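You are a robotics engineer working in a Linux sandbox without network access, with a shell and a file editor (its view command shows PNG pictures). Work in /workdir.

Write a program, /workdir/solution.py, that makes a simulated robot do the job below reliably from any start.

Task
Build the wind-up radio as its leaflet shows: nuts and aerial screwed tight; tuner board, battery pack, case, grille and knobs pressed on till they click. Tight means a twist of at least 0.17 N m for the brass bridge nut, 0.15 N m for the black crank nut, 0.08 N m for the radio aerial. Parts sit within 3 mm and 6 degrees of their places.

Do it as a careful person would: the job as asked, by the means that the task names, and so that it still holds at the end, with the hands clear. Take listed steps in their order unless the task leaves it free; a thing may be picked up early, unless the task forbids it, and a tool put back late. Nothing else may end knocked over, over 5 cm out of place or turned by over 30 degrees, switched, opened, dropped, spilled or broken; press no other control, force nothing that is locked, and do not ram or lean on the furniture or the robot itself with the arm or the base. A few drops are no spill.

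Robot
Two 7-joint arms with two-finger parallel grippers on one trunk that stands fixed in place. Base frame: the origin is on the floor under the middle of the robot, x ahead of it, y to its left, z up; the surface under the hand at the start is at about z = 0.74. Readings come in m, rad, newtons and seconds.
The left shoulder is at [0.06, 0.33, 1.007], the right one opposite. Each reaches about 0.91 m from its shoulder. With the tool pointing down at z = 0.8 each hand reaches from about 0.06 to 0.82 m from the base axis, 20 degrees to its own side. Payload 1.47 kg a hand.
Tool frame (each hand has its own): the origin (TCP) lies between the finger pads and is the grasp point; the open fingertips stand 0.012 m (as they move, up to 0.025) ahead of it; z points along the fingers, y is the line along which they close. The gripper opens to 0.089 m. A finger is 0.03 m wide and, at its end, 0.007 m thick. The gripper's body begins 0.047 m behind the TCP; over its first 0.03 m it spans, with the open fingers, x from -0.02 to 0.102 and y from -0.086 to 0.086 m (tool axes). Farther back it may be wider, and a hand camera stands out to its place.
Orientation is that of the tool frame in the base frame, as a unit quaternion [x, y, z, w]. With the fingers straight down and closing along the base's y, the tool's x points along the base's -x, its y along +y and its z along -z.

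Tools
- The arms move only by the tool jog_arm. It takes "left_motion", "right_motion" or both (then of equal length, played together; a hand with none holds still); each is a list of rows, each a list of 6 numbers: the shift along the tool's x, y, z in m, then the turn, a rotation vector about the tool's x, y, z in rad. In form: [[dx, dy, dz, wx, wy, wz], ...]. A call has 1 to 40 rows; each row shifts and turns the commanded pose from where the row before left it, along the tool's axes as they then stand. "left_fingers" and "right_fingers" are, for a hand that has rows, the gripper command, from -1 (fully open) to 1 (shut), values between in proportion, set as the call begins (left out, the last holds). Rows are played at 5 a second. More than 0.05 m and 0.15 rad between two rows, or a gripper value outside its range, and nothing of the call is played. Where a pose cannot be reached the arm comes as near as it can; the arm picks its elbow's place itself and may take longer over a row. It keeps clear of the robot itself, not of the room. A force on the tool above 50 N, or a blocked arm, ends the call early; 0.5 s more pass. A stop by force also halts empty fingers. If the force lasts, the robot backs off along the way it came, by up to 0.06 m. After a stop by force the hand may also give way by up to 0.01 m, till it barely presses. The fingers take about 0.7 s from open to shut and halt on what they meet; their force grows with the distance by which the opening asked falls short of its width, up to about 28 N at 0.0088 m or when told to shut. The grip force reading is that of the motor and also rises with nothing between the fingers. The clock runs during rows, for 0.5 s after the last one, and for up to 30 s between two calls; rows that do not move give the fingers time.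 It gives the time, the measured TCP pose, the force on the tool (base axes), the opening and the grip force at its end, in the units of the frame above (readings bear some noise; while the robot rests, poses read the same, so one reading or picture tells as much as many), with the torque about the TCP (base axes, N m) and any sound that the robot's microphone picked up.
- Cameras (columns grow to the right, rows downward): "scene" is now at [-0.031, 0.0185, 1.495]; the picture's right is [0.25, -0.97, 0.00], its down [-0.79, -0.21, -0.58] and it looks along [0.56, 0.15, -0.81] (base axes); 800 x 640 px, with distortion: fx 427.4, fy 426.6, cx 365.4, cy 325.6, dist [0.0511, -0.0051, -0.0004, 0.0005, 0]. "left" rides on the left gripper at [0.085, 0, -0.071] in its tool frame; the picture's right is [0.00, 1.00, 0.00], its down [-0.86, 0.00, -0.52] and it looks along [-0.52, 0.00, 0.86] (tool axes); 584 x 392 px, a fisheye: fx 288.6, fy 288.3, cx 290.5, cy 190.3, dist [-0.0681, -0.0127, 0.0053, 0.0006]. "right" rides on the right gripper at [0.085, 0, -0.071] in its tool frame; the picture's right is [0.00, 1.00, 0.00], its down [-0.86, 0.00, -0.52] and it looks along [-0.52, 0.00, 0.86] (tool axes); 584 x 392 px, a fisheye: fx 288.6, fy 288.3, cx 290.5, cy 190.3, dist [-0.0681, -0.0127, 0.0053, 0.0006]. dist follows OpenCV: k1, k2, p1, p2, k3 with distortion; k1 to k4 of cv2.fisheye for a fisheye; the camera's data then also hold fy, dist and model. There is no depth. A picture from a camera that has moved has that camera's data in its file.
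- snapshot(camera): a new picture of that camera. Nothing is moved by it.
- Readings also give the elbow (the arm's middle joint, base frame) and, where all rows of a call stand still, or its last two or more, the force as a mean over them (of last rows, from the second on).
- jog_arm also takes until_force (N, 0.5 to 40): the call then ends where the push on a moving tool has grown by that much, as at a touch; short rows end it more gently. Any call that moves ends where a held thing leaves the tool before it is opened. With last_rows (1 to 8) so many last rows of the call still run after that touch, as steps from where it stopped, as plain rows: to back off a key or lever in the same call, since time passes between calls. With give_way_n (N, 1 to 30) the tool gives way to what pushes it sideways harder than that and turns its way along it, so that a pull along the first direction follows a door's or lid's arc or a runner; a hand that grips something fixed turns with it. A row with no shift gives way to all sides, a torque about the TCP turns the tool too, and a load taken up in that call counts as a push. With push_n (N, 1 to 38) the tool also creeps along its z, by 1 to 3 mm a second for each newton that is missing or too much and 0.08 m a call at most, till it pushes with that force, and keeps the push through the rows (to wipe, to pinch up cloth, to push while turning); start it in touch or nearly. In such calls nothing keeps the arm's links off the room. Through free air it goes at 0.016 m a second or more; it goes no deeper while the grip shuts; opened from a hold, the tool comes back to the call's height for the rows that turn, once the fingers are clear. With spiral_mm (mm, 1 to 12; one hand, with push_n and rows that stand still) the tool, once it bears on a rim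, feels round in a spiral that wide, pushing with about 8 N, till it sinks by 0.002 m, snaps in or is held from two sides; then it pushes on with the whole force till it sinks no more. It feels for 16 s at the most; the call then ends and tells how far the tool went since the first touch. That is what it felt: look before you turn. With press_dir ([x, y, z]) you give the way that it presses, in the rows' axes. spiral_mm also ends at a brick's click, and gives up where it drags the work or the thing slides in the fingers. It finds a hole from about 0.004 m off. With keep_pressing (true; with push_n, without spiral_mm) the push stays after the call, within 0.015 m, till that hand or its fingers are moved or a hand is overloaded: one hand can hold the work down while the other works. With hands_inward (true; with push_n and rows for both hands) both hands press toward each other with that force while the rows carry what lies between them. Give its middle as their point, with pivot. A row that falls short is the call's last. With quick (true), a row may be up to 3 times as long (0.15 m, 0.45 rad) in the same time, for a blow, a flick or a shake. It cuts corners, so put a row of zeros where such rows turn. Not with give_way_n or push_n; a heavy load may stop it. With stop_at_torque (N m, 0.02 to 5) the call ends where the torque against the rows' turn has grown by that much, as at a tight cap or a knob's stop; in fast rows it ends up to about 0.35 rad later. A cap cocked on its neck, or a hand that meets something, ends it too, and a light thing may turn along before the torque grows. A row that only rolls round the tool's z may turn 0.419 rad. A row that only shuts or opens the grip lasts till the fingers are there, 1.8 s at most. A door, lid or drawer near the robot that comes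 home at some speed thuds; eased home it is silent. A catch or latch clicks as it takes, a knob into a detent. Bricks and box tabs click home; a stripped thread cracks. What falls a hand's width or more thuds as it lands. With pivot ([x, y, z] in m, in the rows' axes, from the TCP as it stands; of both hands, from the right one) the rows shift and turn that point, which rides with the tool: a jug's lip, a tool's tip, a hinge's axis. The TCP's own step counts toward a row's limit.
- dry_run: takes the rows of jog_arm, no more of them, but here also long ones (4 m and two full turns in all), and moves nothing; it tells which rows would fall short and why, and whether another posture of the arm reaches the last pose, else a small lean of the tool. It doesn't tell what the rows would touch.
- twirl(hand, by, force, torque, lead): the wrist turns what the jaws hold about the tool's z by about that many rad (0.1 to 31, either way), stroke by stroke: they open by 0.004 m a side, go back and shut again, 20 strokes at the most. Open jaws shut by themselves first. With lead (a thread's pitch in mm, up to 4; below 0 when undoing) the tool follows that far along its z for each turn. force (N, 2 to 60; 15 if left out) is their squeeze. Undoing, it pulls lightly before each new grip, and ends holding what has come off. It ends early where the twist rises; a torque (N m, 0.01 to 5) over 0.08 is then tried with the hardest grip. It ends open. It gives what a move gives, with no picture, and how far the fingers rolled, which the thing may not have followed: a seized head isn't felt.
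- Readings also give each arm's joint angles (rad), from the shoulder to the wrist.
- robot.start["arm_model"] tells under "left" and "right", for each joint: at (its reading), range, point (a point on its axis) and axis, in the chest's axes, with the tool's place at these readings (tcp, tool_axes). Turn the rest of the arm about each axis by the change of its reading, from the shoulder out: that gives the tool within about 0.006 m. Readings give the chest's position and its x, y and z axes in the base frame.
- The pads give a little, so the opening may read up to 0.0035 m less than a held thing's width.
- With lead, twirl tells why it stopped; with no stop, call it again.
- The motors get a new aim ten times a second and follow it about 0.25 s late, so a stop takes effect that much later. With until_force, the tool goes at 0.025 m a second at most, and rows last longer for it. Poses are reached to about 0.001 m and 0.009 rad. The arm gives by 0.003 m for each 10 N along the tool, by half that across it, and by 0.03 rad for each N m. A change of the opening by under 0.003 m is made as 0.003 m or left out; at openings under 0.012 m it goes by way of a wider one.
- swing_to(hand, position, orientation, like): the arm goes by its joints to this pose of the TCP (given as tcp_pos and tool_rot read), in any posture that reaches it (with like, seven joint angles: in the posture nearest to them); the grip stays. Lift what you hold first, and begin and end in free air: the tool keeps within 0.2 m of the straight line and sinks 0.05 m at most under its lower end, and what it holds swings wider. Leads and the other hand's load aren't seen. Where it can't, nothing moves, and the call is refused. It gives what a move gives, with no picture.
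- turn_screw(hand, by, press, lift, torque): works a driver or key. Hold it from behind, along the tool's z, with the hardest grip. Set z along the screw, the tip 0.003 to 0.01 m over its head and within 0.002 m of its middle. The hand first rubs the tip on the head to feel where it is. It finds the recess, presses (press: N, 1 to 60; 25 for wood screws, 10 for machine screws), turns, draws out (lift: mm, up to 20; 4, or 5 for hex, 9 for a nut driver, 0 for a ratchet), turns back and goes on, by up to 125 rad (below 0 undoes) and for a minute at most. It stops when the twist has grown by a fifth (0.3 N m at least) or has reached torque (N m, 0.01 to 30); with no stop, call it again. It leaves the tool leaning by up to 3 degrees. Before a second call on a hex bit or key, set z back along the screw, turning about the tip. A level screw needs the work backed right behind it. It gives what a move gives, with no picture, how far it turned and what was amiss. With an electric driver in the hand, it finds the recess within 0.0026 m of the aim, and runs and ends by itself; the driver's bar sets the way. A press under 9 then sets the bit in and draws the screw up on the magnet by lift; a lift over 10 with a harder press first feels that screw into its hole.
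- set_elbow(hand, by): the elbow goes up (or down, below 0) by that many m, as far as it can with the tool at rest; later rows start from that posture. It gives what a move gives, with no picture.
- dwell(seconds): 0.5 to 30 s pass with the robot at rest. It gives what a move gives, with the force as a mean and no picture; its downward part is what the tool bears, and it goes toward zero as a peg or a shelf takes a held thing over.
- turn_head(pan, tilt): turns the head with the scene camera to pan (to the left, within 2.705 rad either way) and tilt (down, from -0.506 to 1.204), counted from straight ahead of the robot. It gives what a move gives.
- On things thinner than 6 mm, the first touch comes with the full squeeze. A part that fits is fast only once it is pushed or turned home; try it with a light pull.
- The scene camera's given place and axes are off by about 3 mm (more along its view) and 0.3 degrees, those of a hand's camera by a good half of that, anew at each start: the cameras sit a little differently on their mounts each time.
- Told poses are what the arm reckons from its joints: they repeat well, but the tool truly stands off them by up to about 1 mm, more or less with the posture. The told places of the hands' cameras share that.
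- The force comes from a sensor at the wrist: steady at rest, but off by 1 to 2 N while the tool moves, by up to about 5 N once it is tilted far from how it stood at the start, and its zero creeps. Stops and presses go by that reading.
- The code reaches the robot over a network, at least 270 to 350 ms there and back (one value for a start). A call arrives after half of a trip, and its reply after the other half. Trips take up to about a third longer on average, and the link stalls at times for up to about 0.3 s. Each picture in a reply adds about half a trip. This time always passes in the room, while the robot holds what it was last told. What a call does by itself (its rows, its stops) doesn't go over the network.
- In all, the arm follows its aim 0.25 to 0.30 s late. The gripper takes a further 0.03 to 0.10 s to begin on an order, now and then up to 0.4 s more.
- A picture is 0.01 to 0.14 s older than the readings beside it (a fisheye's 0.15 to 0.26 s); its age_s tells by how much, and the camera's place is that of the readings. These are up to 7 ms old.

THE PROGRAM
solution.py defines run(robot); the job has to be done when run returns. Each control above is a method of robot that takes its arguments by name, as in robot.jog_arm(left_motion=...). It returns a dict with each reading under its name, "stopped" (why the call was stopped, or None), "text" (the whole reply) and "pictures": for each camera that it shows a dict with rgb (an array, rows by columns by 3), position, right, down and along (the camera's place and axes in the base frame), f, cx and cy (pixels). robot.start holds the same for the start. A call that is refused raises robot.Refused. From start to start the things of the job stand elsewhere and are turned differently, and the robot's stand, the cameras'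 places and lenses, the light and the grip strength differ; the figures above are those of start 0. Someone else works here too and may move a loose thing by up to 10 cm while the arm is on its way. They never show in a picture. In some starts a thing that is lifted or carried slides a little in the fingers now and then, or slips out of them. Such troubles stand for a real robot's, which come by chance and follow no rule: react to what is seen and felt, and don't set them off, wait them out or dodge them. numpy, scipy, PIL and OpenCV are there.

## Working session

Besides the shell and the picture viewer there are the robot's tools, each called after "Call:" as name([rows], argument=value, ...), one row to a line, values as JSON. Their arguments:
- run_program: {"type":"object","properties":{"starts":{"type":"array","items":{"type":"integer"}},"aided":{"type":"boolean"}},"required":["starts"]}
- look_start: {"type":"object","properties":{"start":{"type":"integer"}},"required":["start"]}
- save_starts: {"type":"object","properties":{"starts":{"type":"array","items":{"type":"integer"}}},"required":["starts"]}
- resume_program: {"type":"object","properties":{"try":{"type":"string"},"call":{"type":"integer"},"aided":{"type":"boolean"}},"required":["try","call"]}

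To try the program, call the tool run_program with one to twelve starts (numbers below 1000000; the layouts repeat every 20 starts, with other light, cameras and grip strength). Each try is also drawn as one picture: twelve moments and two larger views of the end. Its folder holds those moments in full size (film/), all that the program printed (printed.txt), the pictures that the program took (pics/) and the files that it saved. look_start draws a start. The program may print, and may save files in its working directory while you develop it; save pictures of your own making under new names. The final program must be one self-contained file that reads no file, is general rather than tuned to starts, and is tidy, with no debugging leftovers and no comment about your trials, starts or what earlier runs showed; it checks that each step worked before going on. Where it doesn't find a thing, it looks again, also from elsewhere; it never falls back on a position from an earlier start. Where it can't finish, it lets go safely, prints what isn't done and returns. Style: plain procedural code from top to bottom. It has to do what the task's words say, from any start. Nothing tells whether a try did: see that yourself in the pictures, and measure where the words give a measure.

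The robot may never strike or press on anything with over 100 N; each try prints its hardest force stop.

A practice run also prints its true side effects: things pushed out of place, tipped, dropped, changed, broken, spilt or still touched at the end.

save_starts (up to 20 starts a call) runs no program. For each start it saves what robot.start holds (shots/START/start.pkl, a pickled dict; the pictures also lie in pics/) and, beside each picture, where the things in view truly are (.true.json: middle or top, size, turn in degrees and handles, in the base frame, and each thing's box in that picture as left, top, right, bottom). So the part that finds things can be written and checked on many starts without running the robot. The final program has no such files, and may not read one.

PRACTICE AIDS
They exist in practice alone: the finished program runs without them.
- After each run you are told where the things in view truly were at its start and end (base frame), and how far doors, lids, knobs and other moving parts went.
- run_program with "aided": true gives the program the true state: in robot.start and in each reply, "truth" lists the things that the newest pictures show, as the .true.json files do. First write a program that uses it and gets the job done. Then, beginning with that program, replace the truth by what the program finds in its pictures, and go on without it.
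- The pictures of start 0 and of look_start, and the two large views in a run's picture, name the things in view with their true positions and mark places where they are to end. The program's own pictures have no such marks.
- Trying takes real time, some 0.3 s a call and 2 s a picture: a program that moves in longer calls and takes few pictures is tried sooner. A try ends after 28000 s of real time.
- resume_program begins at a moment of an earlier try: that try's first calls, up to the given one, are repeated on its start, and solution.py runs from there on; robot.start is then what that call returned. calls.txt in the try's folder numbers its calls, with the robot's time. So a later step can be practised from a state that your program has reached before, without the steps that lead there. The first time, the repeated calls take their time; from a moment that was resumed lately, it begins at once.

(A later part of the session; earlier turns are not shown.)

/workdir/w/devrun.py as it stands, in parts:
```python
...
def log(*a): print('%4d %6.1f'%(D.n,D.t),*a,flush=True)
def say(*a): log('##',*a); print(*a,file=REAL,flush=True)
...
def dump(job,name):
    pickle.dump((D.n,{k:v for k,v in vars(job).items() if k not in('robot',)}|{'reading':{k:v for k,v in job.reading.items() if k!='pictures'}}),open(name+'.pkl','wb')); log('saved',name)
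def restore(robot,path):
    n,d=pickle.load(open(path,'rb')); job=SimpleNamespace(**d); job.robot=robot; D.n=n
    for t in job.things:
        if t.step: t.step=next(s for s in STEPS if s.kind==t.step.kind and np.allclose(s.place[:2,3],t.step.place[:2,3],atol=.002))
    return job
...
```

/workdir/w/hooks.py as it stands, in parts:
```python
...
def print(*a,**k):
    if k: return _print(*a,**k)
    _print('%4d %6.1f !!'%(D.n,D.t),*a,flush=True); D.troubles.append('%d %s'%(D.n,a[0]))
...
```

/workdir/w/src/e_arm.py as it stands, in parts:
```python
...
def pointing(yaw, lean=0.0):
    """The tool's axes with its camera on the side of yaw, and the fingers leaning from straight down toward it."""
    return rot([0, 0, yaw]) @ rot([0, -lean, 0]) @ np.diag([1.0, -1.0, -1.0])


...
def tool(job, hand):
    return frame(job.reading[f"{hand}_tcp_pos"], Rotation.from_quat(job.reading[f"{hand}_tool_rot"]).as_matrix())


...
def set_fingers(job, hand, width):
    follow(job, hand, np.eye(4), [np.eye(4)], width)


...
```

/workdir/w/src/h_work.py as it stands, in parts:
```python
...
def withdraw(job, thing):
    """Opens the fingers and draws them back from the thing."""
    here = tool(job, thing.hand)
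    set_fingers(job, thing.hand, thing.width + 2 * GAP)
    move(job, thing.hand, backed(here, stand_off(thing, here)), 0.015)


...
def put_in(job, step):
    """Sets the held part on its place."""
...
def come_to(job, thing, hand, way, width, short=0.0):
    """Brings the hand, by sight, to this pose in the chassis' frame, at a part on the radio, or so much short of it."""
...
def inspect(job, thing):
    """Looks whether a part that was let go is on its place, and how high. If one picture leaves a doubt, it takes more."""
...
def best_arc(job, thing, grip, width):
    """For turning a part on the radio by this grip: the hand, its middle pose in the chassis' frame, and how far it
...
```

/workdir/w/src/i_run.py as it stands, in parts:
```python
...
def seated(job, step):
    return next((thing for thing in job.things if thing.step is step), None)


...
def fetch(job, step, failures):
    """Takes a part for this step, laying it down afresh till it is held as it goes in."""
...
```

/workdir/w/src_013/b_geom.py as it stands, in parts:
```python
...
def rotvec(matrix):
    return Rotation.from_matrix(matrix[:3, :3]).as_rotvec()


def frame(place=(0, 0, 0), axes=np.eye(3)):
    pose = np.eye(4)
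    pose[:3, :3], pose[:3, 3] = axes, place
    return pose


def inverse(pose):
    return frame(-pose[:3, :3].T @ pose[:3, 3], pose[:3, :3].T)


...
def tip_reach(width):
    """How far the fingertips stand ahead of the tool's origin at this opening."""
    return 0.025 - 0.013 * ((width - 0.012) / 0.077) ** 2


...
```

```bash
cd /workdir/w; cat > exp.py <<'E'
def experiment(robot):
    job=restore(robot,'/workdir/runs/013_start9/s7.pkl'); job.clicked=False; st=STEPS[7]
    t=fetch(job,st,[]); put_in(job,st); withdraw(job,t); inspect(job,t)
    grip,width=frame([0,0,0.005+tip_reach(.024)],pointing(0)),.024
    hand,way,half=best_arc(job,t,grip,width); log('arc',hand,np.degrees(half))
    goal=come_to(job,t,hand,way,width); dump(job,'at')
    def roll(a,dz=0,w=None,lead=0,per=0.41,**o):
        n=int(abs(a)/per)+1
        k={hand+'_motion':[[0]*6]*lead+[[0,0,dz/n,0,0,a/n]]*n+o.pop('tail',[])}
        if w is not None: k[hand+'_fingers']=float(np.clip(1-2*w/OPEN,-1,1))
        act(job,'jog_arm',**k,**o)
    def ang(): return rotvec(inverse(goal)@tool(job,hand))[2]
    roll(-half)
    tot=0
    for i in range(36):
        a=ang()
        try: roll(half-a,0.0,0,1,stop_at_torque=0.15,tail=[[0]*6]*2)
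        except robot.Refused as e: say('refused',e); break
        stopped=job.reading['stopped']; tot+=ang()-a; T=job.reading[hand+'_ft_torque'][2]
        if stopped: break
        roll(-half-ang(),0,width+2*GAP,1)
        log('total %.1f'%tot,T,job.reading[hand+'_ft_torque'][2])
    say('total',tot,stopped); dump(job,'tight')
    act(job,'dwell',seconds=1.0); log('static',job.reading[hand+'_ft_torque'])
    for i in range(10):
        roll(0.03,tail=[[0]*6]*2); log('ang %.3f'%ang(),job.reading[hand+'_ft_torque'])
    set_fingers(job,hand,width+2*GAP); act(job,'dwell',seconds=1.0); log('open',job.reading[hand+'_ft_torque'])
    withdraw(job,t); inspect(job,t); say('height',t.height)
E
cat ../solution.py
```

```text
import sys
sys.path.insert(0, '/workdir/w')
from devrun import run
```

Call:
resume_program(try="013_start9", call=195)

```text
start 9: the program ran to its end; ended at 536 s after 95 calls; force stops 0; side effects: none; picture: runs/014_start9/film.png
truly, at the start (base frame, m): radio chassis middle [0.446, 0.121, 0.796], turned -90.0 degrees; spring drum middle [0.595, -0.029, 0.78], turned -115.0 degrees; cream gear middle [0.621, 0.072, 0.757], turned -2.0 degrees; red gear middle [0.307, -0.166, 0.757], turned 157.0 degrees; small dynamo middle [0.661, -0.289, 0.756], turned 173.0 degrees; white spacer middle [0.554, 0.168, 0.757], turned -27.0 degrees; white spacer middle [0.29, 0.075, 0.757], turned -57.0 degrees; blue gear bridge middle [0.442, -0.176, 0.769], turned -90.0 degrees; small loudspeaker middle [0.689, -0.203, 0.764], turned -38.0 degrees; yellow crank middle [0.289, -0.295, 0.755], turned -46.0 degrees; brass bridge nut middle [0.373, -0.276, 0.747], turned -11.0 degrees; brass bridge nut middle [0.327, -0.061, 0.747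], turned 96.0 degrees; tuner board middle [0.351, 0.309, 0.749], turned 82.0 degrees; green battery pack middle [0.315, 0.129, 0.747], turned -92.0 degrees; teal radio case middle [0.534, 0.387, 0.779], turned -92.0 degrees; speaker grille middle [0.298, 0.442, 0.747], turned 104.0 degrees
truly, at the end (base frame, m): radio chassis middle [0.445, 0.121, 0.796], turned -90.0 degrees; spring drum middle [0.481, 0.171, 0.792], turned -71.0 degrees; cream gear middle [0.481, 0.136, 0.769], turned -4.0 degrees; red gear middle [0.48, 0.106, 0.769], turned 43.0 degrees; small dynamo middle [0.48, 0.079, 0.768], turned 30.0 degrees; white spacer middle [0.481, 0.213, 0.769], turned 51.0 degrees; white spacer middle [0.48, 0.047, 0.769], turned -32.0 degrees; blue gear bridge middle [0.481, 0.13, 0.79], turned -90.0 degrees; small loudspeaker middle [0.689, -0.203, 0.764], turned -38.0 degrees; yellow crank middle [0.289, -0.295, 0.755], turned -46.0 degrees; brass bridge nut middle [0.373, -0.276, 0.747], turned -11.0 degrees; brass bridge nut middle [0.481, 0.213, 0.8], turned 76.0 degrees; tuner board middle [0.351, 0.309, 0.749], turned 82.0 degrees; green battery pack middle [0.315, 0.129, 0.747], turned -92.0 degrees; teal radio case middle [0.534, 0.387, 0.779], turned -92.0 degrees; speaker grille middle [0.298, 0.442, 0.747], turned 104.0 degrees
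total 37.8036905680558 stopped in row 7 (left hand): the torque grew by the amount asked; the commanded pose is now the measured one
height 0.0002097421028040003
```

```bash
cd /workdir/runs; ls 014_start9; cut -c1-220 014_start9/log.txt | sed -n '18,48p'; echo ...; tail -48 014_start9/log.txt | cut -c1-220
```

```text
at.pkl
calls.txt
film
film.png
log.txt
pics
printed.txt
solution.py
tight.pkl
v
 214  382.6  . jog_arm left motion=4 until_force=4.0 [481.6 212.5 827.5] F [0.3, 0.7, 1.1] Tz 0.01 w24.9 stopped in row 2 (left hand): touch
 214  382.6 height 6.1
 214  382.6 height 6.1
 215  383.9  . jog_arm left motion=1 fingers=0.234 [481.6 212.5 827.4] F [0.2, 0.6, 0.6] Tz 0.0 w33.9 
 216  385.1  . jog_arm left motion=2 [481.8 212.5 850.6] F [0.2, 0.6, 0.6] Tz 0.0 w33.9 
 218  386.5 radio 0.59 [ 0.5 -0.  -0. ] [-0.  0.  0.]
 218  386.5 still True brass nut[481. 212. 806.] tilt0 c2.1 s0.49 [-0.1 -0.   0.1]
 218  386.5 arc left 45.0
 219  388.6  . jog_arm left motion=1 fingers=0.234 [481.8 212.5 850.3] F [0.2, 0.5, 0.4] Tz 0.0 w33.9 
 221  390.9  . jog_arm left motion=5 [482.  212.4 850.4] F [0.0, 0.5, 0.4] Tz -0.01 w33.9 
 223  392.2 radio 0.63 [-0.  -0.3  0.2] [-0.   0.  -0.1]
 224  394.1  . jog_arm left motion=1 [481.  212.2 845.4] F [0.1, 0.6, 0.5] Tz 0.0 w33.9 
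 225  396.2  . jog_arm left motion=4 until_force=4.0 [480.7 212.3 823.2] F [0.1, 0.6, 1.0] Tz 0.0 w33.9 
 225  396.2 saved at
 226  397.6  . jog_arm left motion=2 [480.9 212.2 823.5] F [0.1, 0.7, 0.7] Tz 0.0 w33.9 
 227  400.1  . jog_arm left motion=7 fingers=1.0 stop_at_torque=0.15 [481.1 212.5 823.4] F [0.3, 0.9, 0.4] Tz -0.02 w24.0 
 228  402.2  . jog_arm left motion=5 fingers=0.234 [481.  212.5 823.3] F [0.3, 0.8, 0.7] Tz -0.01 w33.6 
 228  402.2 total 1.6 -0.02 -0.01
 229  404.6  . jog_arm left motion=7 fingers=1.0 stop_at_torque=0.15 [481.2 212.8 823.3] F [0.2, 0.8, 0.4] Tz -0.02 w24.0 
 230  406.8  . jog_arm left motion=5 fingers=0.234 [481.2 212.  823.5] F [0.3, 0.6, 0.5] Tz 0.0 w33.6 
 230  406.8 total 3.1 -0.02 0.0
 231  409.2  . jog_arm left motion=7 fingers=1.0 stop_at_torque=0.15 [481.2 212.7 823.7] F [0.2, 0.4, 0.2] Tz 0.02 w24.0 
 232  411.4  . jog_arm left motion=5 fingers=0.234 [481.5 212.  823.6] F [0.3, 0.5, 0.7] Tz 0.0 w33.6 
 232  411.4 total 4.7 0.02 0.0
 233  413.9  . jog_arm left motion=7 fingers=1.0 stop_at_torque=0.15 [481.2 212.9 823.4] F [0.5, 0.7, 0.6] Tz -0.01 w23.7 
 234  416.0  . jog_arm left motion=5 fingers=0.234 [481.2 212.9 823.2] F [0.3, 0.8, 0.5] Tz 0.0 w33.6 
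 234  416.0 total 6.3 -0.01 0.0
 235  418.4  . jog_arm left motion=7 fingers=1.0 stop_at_torque=0.15 [481.1 212.8 823.8] F [0.6, 0.6, 0.6] Tz -0.02 w23.1 
 236  420.5  . jog_arm left motion=5 fingers=0.234 [481.5 212.8 823.7] F [0.6, 0.4, 0.6] Tz -0.01 w34.5 
 236  420.5 total 7.9 -0.02 -0.01
 237  423.0  . jog_arm left motion=7 fingers=1.0 stop_at_torque=0.15 [480.9 212.7 823.4] F [0.3, 0.7, 0.8] Tz 0.0 w23.1 
...
 262  485.8 total 28.4 -0.02 0.0
 263  488.5  . jog_arm left motion=7 fingers=1.0 stop_at_torque=0.15 [480.8 212.6 823.3] F [-0.2, 0.5, 0.9] Tz -0.02 w23.1 
 264  490.7  . jog_arm left motion=5 fingers=0.234 [480.7 212.6 823.8] F [-0.1, 0.1, 0.6] Tz 0.0 w34.5 
 264  490.7 total 29.9 -0.02 0.0
 265  493.3  . jog_arm left motion=7 fingers=1.0 stop_at_torque=0.15 [480.9 212.9 823.5] F [1.0, 0.5, 0.8] Tz 0.0 w23.1 
 266  495.4  . jog_arm left motion=5 fingers=0.234 [480.7 212.8 823.4] F [0.1, 0.5, 0.7] Tz 0.0 w34.5 
 266  495.4 total 31.5 0.0 0.0
 267  497.9  . jog_arm left motion=7 fingers=1.0 stop_at_torque=0.15 [480.6 212.5 823.3] F [-2.4, 1.0, 1.4] Tz 0.02 w23.1 
 268  500.0  . jog_arm left motion=5 fingers=0.234 [481.3 212.9 823.6] F [0.5, 0.3, 0.7] Tz 0.0 w34.5 
 268  500.0 total 33.1 0.02 0.0
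 269  502.4  . jog_arm left motion=7 fingers=1.0 stop_at_torque=0.15 [480.6 212.7 823.3] F [0.0, 0.5, 0.6] Tz -0.02 w23.1 
 270  504.5  . jog_arm left motion=5 fingers=0.234 [481.1 211.9 823.4] F [0.2, 0.9, 0.7] Tz -0.01 w34.5 
 270  504.5 total 34.7 -0.02 -0.01
 271  507.0  . jog_arm left motion=7 fingers=1.0 stop_at_torque=0.15 [480.2 212.2 822.8] F [-1.9, 0.3, 0.5] Tz 0.01 w23.1 
 272  509.1  . jog_arm left motion=5 fingers=0.234 [481.4 212.3 823.3] F [0.2, 0.6, 0.3] Tz 0.0 w34.5 
 272  509.1 total 36.3 0.01 0.0
 273  511.6  . jog_arm left motion=7 fingers=1.0 stop_at_torque=0.15 [480.6 212.6 823.2] F [0.1, 0.6, 0.6] Tz -0.13 w23.1 stopped in row 7 (left hand): the torque grew by the amount asked; the commanded pose is now the m
 273  511.6 ## total 37.8036905680558 stopped in row 7 (left hand): the torque grew by the amount asked; the commanded pose is now the measured one
 273  511.6 saved tight
 274  513.5 static [-0.01, 0.02, -0.04]
 275  514.9  . jog_arm left motion=3 [480.6 212.6 823.2] F [-0.1, 0.5, 0.5] Tz 0.08 w23.1 
 275  514.9 ang 0.767 [-0.08, 0.0, 0.08]
 276  516.4  . jog_arm left motion=3 [480.6 212.7 823.2] F [0.2, 0.7, 0.5] Tz 0.11 w23.1 
 276  516.4 ang 0.797 [-0.11, 0.04, 0.11]
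 277  517.9  . jog_arm left motion=3 [480.6 212.7 823.2] F [0.5, 0.4, 0.8] Tz 0.11 w23.1 
 277  517.9 ang 0.831 [-0.05, 0.08, 0.11]
 278  519.3  . jog_arm left motion=3 [480.6 212.7 823.2] F [0.4, 0.4, 0.5] Tz 0.14 w23.1 
 278  519.3 ang 0.857 [-0.08, 0.07, 0.14]
 279  520.8  . jog_arm left motion=3 [480.7 212.8 823.2] F [0.4, 0.4, 0.6] Tz 0.12 w23.1 
 279  520.8 ang 0.889 [-0.04, 0.0, 0.12]
 280  522.3  . jog_arm left motion=3 [480.7 212.8 823.2] F [0.3, 0.4, 0.6] Tz 0.1 w23.1 
 280  522.3 ang 0.917 [0.0, 0.05, 0.1]
 281  523.8  . jog_arm left motion=3 [480.7 212.8 823.2] F [0.2, 0.5, 0.4] Tz 0.21 w23.1 
 281  523.8 ang 0.946 [-0.03, 0.04, 0.21]
 282  525.3  . jog_arm left motion=3 [480.7 212.8 823.2] F [0.3, 0.6, 0.4] Tz 0.2 w23.1 
 282  525.3 ang 0.979 [-0.13, 0.05, 0.2]
 283  526.8  . jog_arm left motion=3 [480.7 212.8 823.2] F [0.7, 0.2, 0.4] Tz 0.12 w23.1 
 283  526.8 ang 1.002 [-0.15, 0.05, 0.12]
 284  528.2  . jog_arm left motion=3 [480.7 212.8 823.2] F [0.3, 0.3, 0.5] Tz 0.11 w23.1 
 284  528.2 ang 1.036 [-0.01, 0.04, 0.11]
 285  529.6  . jog_arm left motion=1 fingers=0.234 [480.7 212.8 823.2] F [0.4, 0.8, 0.5] Tz 0.0 w34.5 
 286  531.4 open [-0.1, 0.05, 0.0]
 287  532.5  . jog_arm left motion=1 fingers=0.234 [480.7 212.8 823.2] F [0.5, 0.6, 0.4] Tz 0.0 w34.5 
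 288  533.8  . jog_arm left motion=2 [480.5 212.6 850.3] F [0.4, 0.4, 0.6] Tz 0.0 w34.5 
 290  535.1 radio 0.53 [-0.5 -0.3 -0.1] [0.  0.  0.1]
 290  535.1 still True brass nut[481. 213. 800.] tilt0 c1.8 s0.53 [-0.1 -0.1 -5.9]
 290  535.1 ## height 0.0002097421028040003
 290  535.1 cpu 5
```

```bash
cd /workdir/w; cat > exp.py <<'E'
def experiment(robot):
    job=restore(robot,'/workdir/runs/014_start9/tight.pkl'); st=STEPS[7]; t=seated(job,st); hand=t.hand; width=.024
    goal=tool(job,hand)
    def roll(a,dz=0,w=None,lead=0,per=0.41,**o):
        n=int(abs(a)/per)+1
        k={hand+'_motion':[[0]*6]*lead+[[0,0,dz/n,0,0,a/n]]*n+o.pop('tail',[])}
        if w is not None: k[hand+'_fingers']=float(np.clip(1-2*w/OPEN,-1,1))
        act(job,'jog_arm',**k,**o)
    def ang(): return rotvec(inverse(goal)@tool(job,hand))[2]
    def tr():
        r=robot.snapshot(camera='scene'); T=r['truth']; T=T['things'] if isinstance(T,dict) else T
        return [(x['name'][:11],x.get('yaw'),x['centre'][2]) for x in T if ('nut' in x['name'] and x['centre'][2]>.78) or 'chassis' in x['name']]
    log(tr())
    for rep in range(3):
        set_fingers(job,hand,width+2*GAP); roll(-0.9-ang()); set_fingers(job,hand,0); log('regrip %.1f'%np.degrees(ang()),tr())
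        for i in range(9):
            roll(0.08,tail=[[0]*6]*2); T=[job.reading[hand+'_ft_torque'][2]]
            for _ in range(3): act(job,'dwell',seconds=0.5); T.append(job.reading[hand+'_ft_torque'][2])
            log('ang %.1f'%np.degrees(ang()),T,job.reading[hand+'_grasp_force'],tr())
E
```

```text
(no output)
```

Call:
resume_program(try="014_start9", call=273, aided=true)

```text
start 9: the program ran to its end; ended at 686 s after 148 calls; force stops 0; side effects: wr nut is still touched; picture: runs/015_start9/film.png
truly, at the start (base frame, m): radio chassis middle [0.446, 0.121, 0.796], turned -90.0 degrees; spring drum middle [0.595, -0.029, 0.78], turned -115.0 degrees; cream gear middle [0.621, 0.072, 0.757], turned -2.0 degrees; red gear middle [0.307, -0.166, 0.757], turned 157.0 degrees; small dynamo middle [0.661, -0.289, 0.756], turned 173.0 degrees; white spacer middle [0.554, 0.168, 0.757], turned -27.0 degrees; white spacer middle [0.29, 0.075, 0.757], turned -57.0 degrees; blue gear bridge middle [0.442, -0.176, 0.769], turned -90.0 degrees; small loudspeaker middle [0.689, -0.203, 0.764], turned -38.0 degrees; yellow crank middle [0.289, -0.295, 0.755], turned -46.0 degrees; brass bridge nut middle [0.373, -0.276, 0.747], turned -11.0 degrees; brass bridge nut middle [0.327, -0.061, 0.747], turned 96.0 degrees; tuner board middle [0.351, 0.309, 0.749], turned 82.0 degrees; green battery pack middle [0.315, 0.129, 0.747], turned -92.0 degrees; teal radio case middle [0.534, 0.387, 0.779], turned -92.0 degrees; speaker grille middle [0.298, 0.442, 0.747], turned 104.0 degrees
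truly, at the end (base frame, m): radio chassis middle [0.445, 0.121, 0.796], turned -90.0 degrees; spring drum middle [0.48, 0.171, 0.792], turned -71.0 degrees; cream gear middle [0.48, 0.136, 0.769], turned -4.0 degrees; red gear middle [0.48, 0.106, 0.769], turned 44.0 degrees; small dynamo middle [0.48, 0.079, 0.768], turned 30.0 degrees; white spacer middle [0.481, 0.213, 0.769], turned 51.0 degrees; white spacer middle [0.479, 0.047, 0.769], turned -32.0 degrees; blue gear bridge middle [0.48, 0.13, 0.79], turned -91.0 degrees; small loudspeaker middle [0.689, -0.203, 0.764], turned -38.0 degrees; yellow crank middle [0.289, -0.295, 0.755], turned -46.0 degrees; brass bridge nut middle [0.373, -0.276, 0.747], turned -11.0 degrees; brass bridge nut middle [0.481, 0.213, 0.8], turned 64.0 degrees; tuner board middle [0.351, 0.309, 0.749], turned 82.0 degrees; green battery pack middle [0.315, 0.129, 0.747], turned -92.0 degrees; teal radio case middle [0.534, 0.387, 0.779], turned -92.0 degrees; speaker grille middle [0.298, 0.442, 0.747], turned 104.0 degrees
```

```bash
cd /workdir/runs; grep -v "^ *[0-9]* *[0-9.]*  \. " 015_start9/log.txt | cut -c1-200; grep -i "crack\|sound" 015_start9/log.txt
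```

```text
 274    0.0 [('radio chass', -90.0, 0.796), ('brass bridg', 91.0, 0.8)]
 278  516.2 regrip -51.7 [('radio chass', -90.0, 0.796), ('brass bridg', 91.0, 0.8)]
 283  522.2 ang -47.5 [-0.04, -0.03, -0.02, -0.03] 27.9 [('radio chass', -90.0, 0.796), ('brass bridg', 92.0, 0.8)]
 288  528.0 ang -42.5 [0.09, 0.05, 0.05, 0.04] 27.5 [('radio chass', -90.0, 0.796), ('brass bridg', 89.0, 0.8)]
 293  534.0 ang -38.3 [0.21, 0.05, 0.06, 0.08] 27.6 [('radio chass', -90.0, 0.796), ('brass bridg', 85.0, 0.8)]
 298  539.9 ang -33.7 [0.14, 0.08, 0.1, 0.09] 28.0 [('radio chass', -90.0, 0.796), ('brass bridg', 81.0, 0.8)]
 303  545.8 ang -28.9 [0.24, 0.13, 0.09, 0.09] 28.0 [('radio chass', -90.0, 0.796), ('brass bridg', 77.0, 0.8)]
 308  551.8 ang -24.5 [0.23, 0.14, 0.17, 0.15] 28.1 [('radio chass', -90.0, 0.796), ('brass bridg', 73.0, 0.8)]
 313  557.8 ang -20.0 [0.35, 0.09, 0.09, 0.12] 27.4 [('radio chass', -90.0, 0.796), ('brass bridg', 69.0, 0.8)]
 318  563.7 ang -15.2 [0.27, 0.18, 0.12, 0.14] 28.0 [('radio chass', -90.0, 0.796), ('brass bridg', 68.0, 0.8)]
 323  569.7 ang -10.9 [0.22, 0.2, 0.08, 0.18] 27.8 [('radio chass', -90.0, 0.796), ('brass bridg', 68.0, 0.8)]
 327  574.0 regrip -51.6 [('radio chass', -90.0, 0.796), ('brass bridg', 68.0, 0.8)]
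 332  579.9 ang -47.4 [0.22, 0.17, 0.11, 0.12] 27.8 [('radio chass', -90.0, 0.796), ('brass bridg', 67.0, 0.8)]
 337  585.9 ang -42.6 [0.16, 0.15, 0.13, 0.05] 27.5 [('radio chass', -90.0, 0.796), ('brass bridg', 67.0, 0.8)]
 342  591.8 ang -38.2 [0.14, 0.09, 0.07, 0.09] 27.9 [('radio chass', -90.0, 0.796), ('brass bridg', 67.0, 0.8)]
 347  597.8 ang -33.5 [0.04, -0.01, 0.0, 0.0] 27.4 [('radio chass', -90.0, 0.796), ('brass bridg', 67.0, 0.8)]
 352  603.7 ang -28.8 [0.0, -0.06, -0.01, -0.01] 27.6 [('radio chass', -90.0, 0.796), ('brass bridg', 67.0, 0.8)]
 357  609.6 ang -24.1 [-0.1, -0.06, -0.06, -0.05] 27.5 [('radio chass', -90.0, 0.796), ('brass bridg', 68.0, 0.8)]
 362  615.6 ang -19.9 [0.25, 0.25, 0.06, 0.05] 28.0 [('radio chass', -90.0, 0.796), ('brass bridg', 67.0, 0.8)]
 367  621.5 ang -15.3 [0.33, 0.21, 0.11, 0.18] 27.9 [('radio chass', -90.0, 0.796), ('brass bridg', 66.0, 0.8)]
 372  627.5 ang -10.7 [0.25, 0.24, 0.12, 0.13] 28.1 [('radio chass', -90.0, 0.796), ('brass bridg', 66.0, 0.8)]
 376  631.9 regrip -51.6 [('radio chass', -90.0, 0.796), ('brass bridg', 66.0, 0.8)]
 381  637.8 ang -47.3 [0.26, 0.18, 0.14, 0.12] 27.7 [('radio chass', -90.0, 0.796), ('brass bridg', 66.0, 0.8)]
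 386  643.8 ang -42.6 [0.18, 0.13, 0.08, 0.06] 28.0 [('radio chass', -90.0, 0.796), ('brass bridg', 65.0, 0.8)]
 391  649.7 ang -38.0 [0.14, 0.13, 0.12, 0.07] 28.2 [('radio chass', -90.0, 0.796), ('brass bridg', 65.0, 0.8)]
 396  655.6 ang -33.3 [0.12, 0.01, 0.05, 0.02] 27.8 [('radio chass', -90.0, 0.796), ('brass bridg', 65.0, 0.8)]
 401  661.5 ang -28.8 [0.03, 0.0, -0.05, -0.05] 27.7 [('radio chass', -90.0, 0.796), ('brass bridg', 65.0, 0.8)]
 406  667.4 ang -24.2 [-0.04, -0.03, -0.08, -0.05] 27.9 [('radio chass', -90.0, 0.796), ('brass bridg', 65.0, 0.8)]
 411  673.4 ang -19.5 [0.12, 0.08, 0.08, 0.01] 27.1 [('radio chass', -90.0, 0.796), ('brass bridg', 65.0, 0.8)]
 416  679.4 ang -15.1 [0.3, 0.16, 0.16, 0.13] 27.8 [('radio chass', -90.0, 0.796), ('brass bridg', 65.0, 0.8)]
 421  685.4 ang -10.7 [0.27, 0.17, 0.09, 0.18] 27.9 [('radio chass', -90.0, 0.796), ('brass bridg', 64.0, 0.8)]
 421  685.4 cpu 2
```

```bash
cd /workdir/runs; for s in 3 12; do grep -v "^ *[0-9]* *[0-9.]*  \. " 013_start$s/log.txt | grep -B8 -A10 "doesn't sit" | head -42 | cut -c1-230; echo; done; for s in 1 3 5 9 12 14; do python3 - <<E
import pickle,sys
from types import SimpleNamespace
import re
t=open('/workdir/runs/013_start$s/calls.txt').read()
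print($s, len(t), set(re.findall(r'grasp_force[^,]{0,12}',t)).__len__())
E
done
```

```text
 195  353.9 load spacer 0.48 [2.57 2.49 2.07] [-0.6 -0.1 -0.2] [ 0.   0.2 -0. ]
 195  353.9 radio 0.59 [-0.2  0.4  0. ] [-0. -0. -0.]
 196  356.3 height 57.0
 197  360.3 height 0.6
 197  360.3 height 0.6
 201  364.2 radio 0.55 [ 0.2 -0.   0.2] [-0.  0.  0.]
 201  364.2 still False spacer[612.  73. 769.] tilt0 c-0.9 s0.39 [ 0.2 -0.  -0.7]
 218  392.5 still False spacer[612.  73. 770.] tilt0 c-0.5 s0.41 [ 0.2 -0.1 -0.2]
 218  392.5 !! spacer: the spacer doesn't sit on its place
 218  392.5 plan failed spacer[404.  71. 760.] tilt1 c0.1 s0.77
 218  392.5 !! spacer: no way was found to take the spacer
 218  392.5 plan failed spacer[404.  71. 760.] tilt1 c0.1 s0.77
 218  392.5 !! spacer: no way was found to take the spacer
 218  392.5 plan failed spacer[404.  71. 760.] tilt1 c0.1 s0.77
 218  392.5 !! spacer: no way was found to take the spacer
 218  392.5 plan failed spacer[404.  71. 760.] tilt1 c0.1 s0.77
 218  392.5 !! spacer: no way was found to take the spacer
 218  392.5 plan failed spacer[404.  71. 760.] tilt1 c0.1 s0.77
 218  392.5 !! spacer: no way was found to take the spacer
--
 218  392.5 plan failed spacer[404.  71. 760.] tilt1 c0.1 s0.77
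 218  392.5 !! spacer: no way was found to take the spacer
 218  392.5 plan failed spacer[404.  71. 760.] tilt1 c0.1 s0.77
 218  392.5 !! spacer: no way was found to take the spacer
 218  392.5 plan failed spacer[404.  71. 760.] tilt1 c0.1 s0.77
 218  392.5 !! spacer: no way was found to take the spacer
 218  392.5 ==== end spacer False 62s
 218  392.5 saved end
 221  407.4 ## undone ['spacer', 'spacer', 'bridge', 'brass nut', 'brass nut', 'battery', 'tuner', 'speaker', 'case', 'knob', 'knob', 'grille', 'crank', 'aerial', 'black nut'] troubles ['96 drum: the hand found no way', "218 space
 221  407.4 cpu 67

 293  530.9 load spacer 0.78 [4.1  4.42 3.8 ] [ 0.8 -0.1 -0.1] [0.  0.3 0. ]
 293  530.9 radio 0.52 [-1.6  0.1  0. ] [ 0.   0.  -0.2]
 294  533.3 height 57.4
 295  537.2 height 0.8
 295  537.2 height 0.8
 299  541.2 radio 0.50 [ 0.3 -0.2  0.1] [-0.   0.  -0.1]
 299  541.2 still True spacer[636. 284. 775.] tilt0 c0.9 s0.81 [ 0.1 -0.1  5.1]
 316  567.5 still False spacer[636. 284. 770.] tilt0 c0.1 s0.39 [-0.   0.1 -5.4]
 316  567.5 !! spacer: the spacer doesn't sit on its place
 316  567.5 examine [0.64 0.28 0.77] 0.05
 332  591.3 recognised missing ['spacer']
 332  591.3 examine [0.64 0.28 0.77] 0.13
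 342  611.6 recognised missing ['spacer']
 368  653.4 recognised spacer[587. 202. 776.] tilt83 c1.3 s0.41?; missing []
 368  653.4 examine [0.59 0.2  0.78] 0.05
 386  684.2 recognised missing ['spacer']
 386  684.2 recognised missing ['spacer']
 386  684.2 examine [ 0.68 -0.38  0.76] 0.05
 406  723.2 recognised missing ['spacer', 'speaker']
--
1751 3191.2 plan failed spacer[574. 210. 771.] tilt107 c1.4 s0.47
1751 3191.2 !! spacer: no way was found to take the spacer
1751 3191.2 plan failed spacer[574. 210. 771.] tilt107 c1.4 s0.47
1751 3191.2 !! spacer: no way was found to take the spacer
1751 3191.2 plan failed spacer[574. 210. 771.] tilt107 c1.4 s0.47
1751 3191.2 !! spacer: no way was found to take the spacer
1751 3191.2 ==== end spacer False 2686s
1751 3191.2 saved end
1753 3213.2 ## undone ['spacer', 'bridge', 'brass nut', 'brass nut', 'battery', 'tuner', 'speaker', 'case', 'knob', 'knob', 'grille', 'crank', 'aerial', 'black nut'] troubles ['163 red gear: no hand gets to the place on the radio'
1753 3213.2 cpu 354

1 21768 0
3 4200 0
5 14851 0
9 19624 0
12 36659 0
14 18054 0
```

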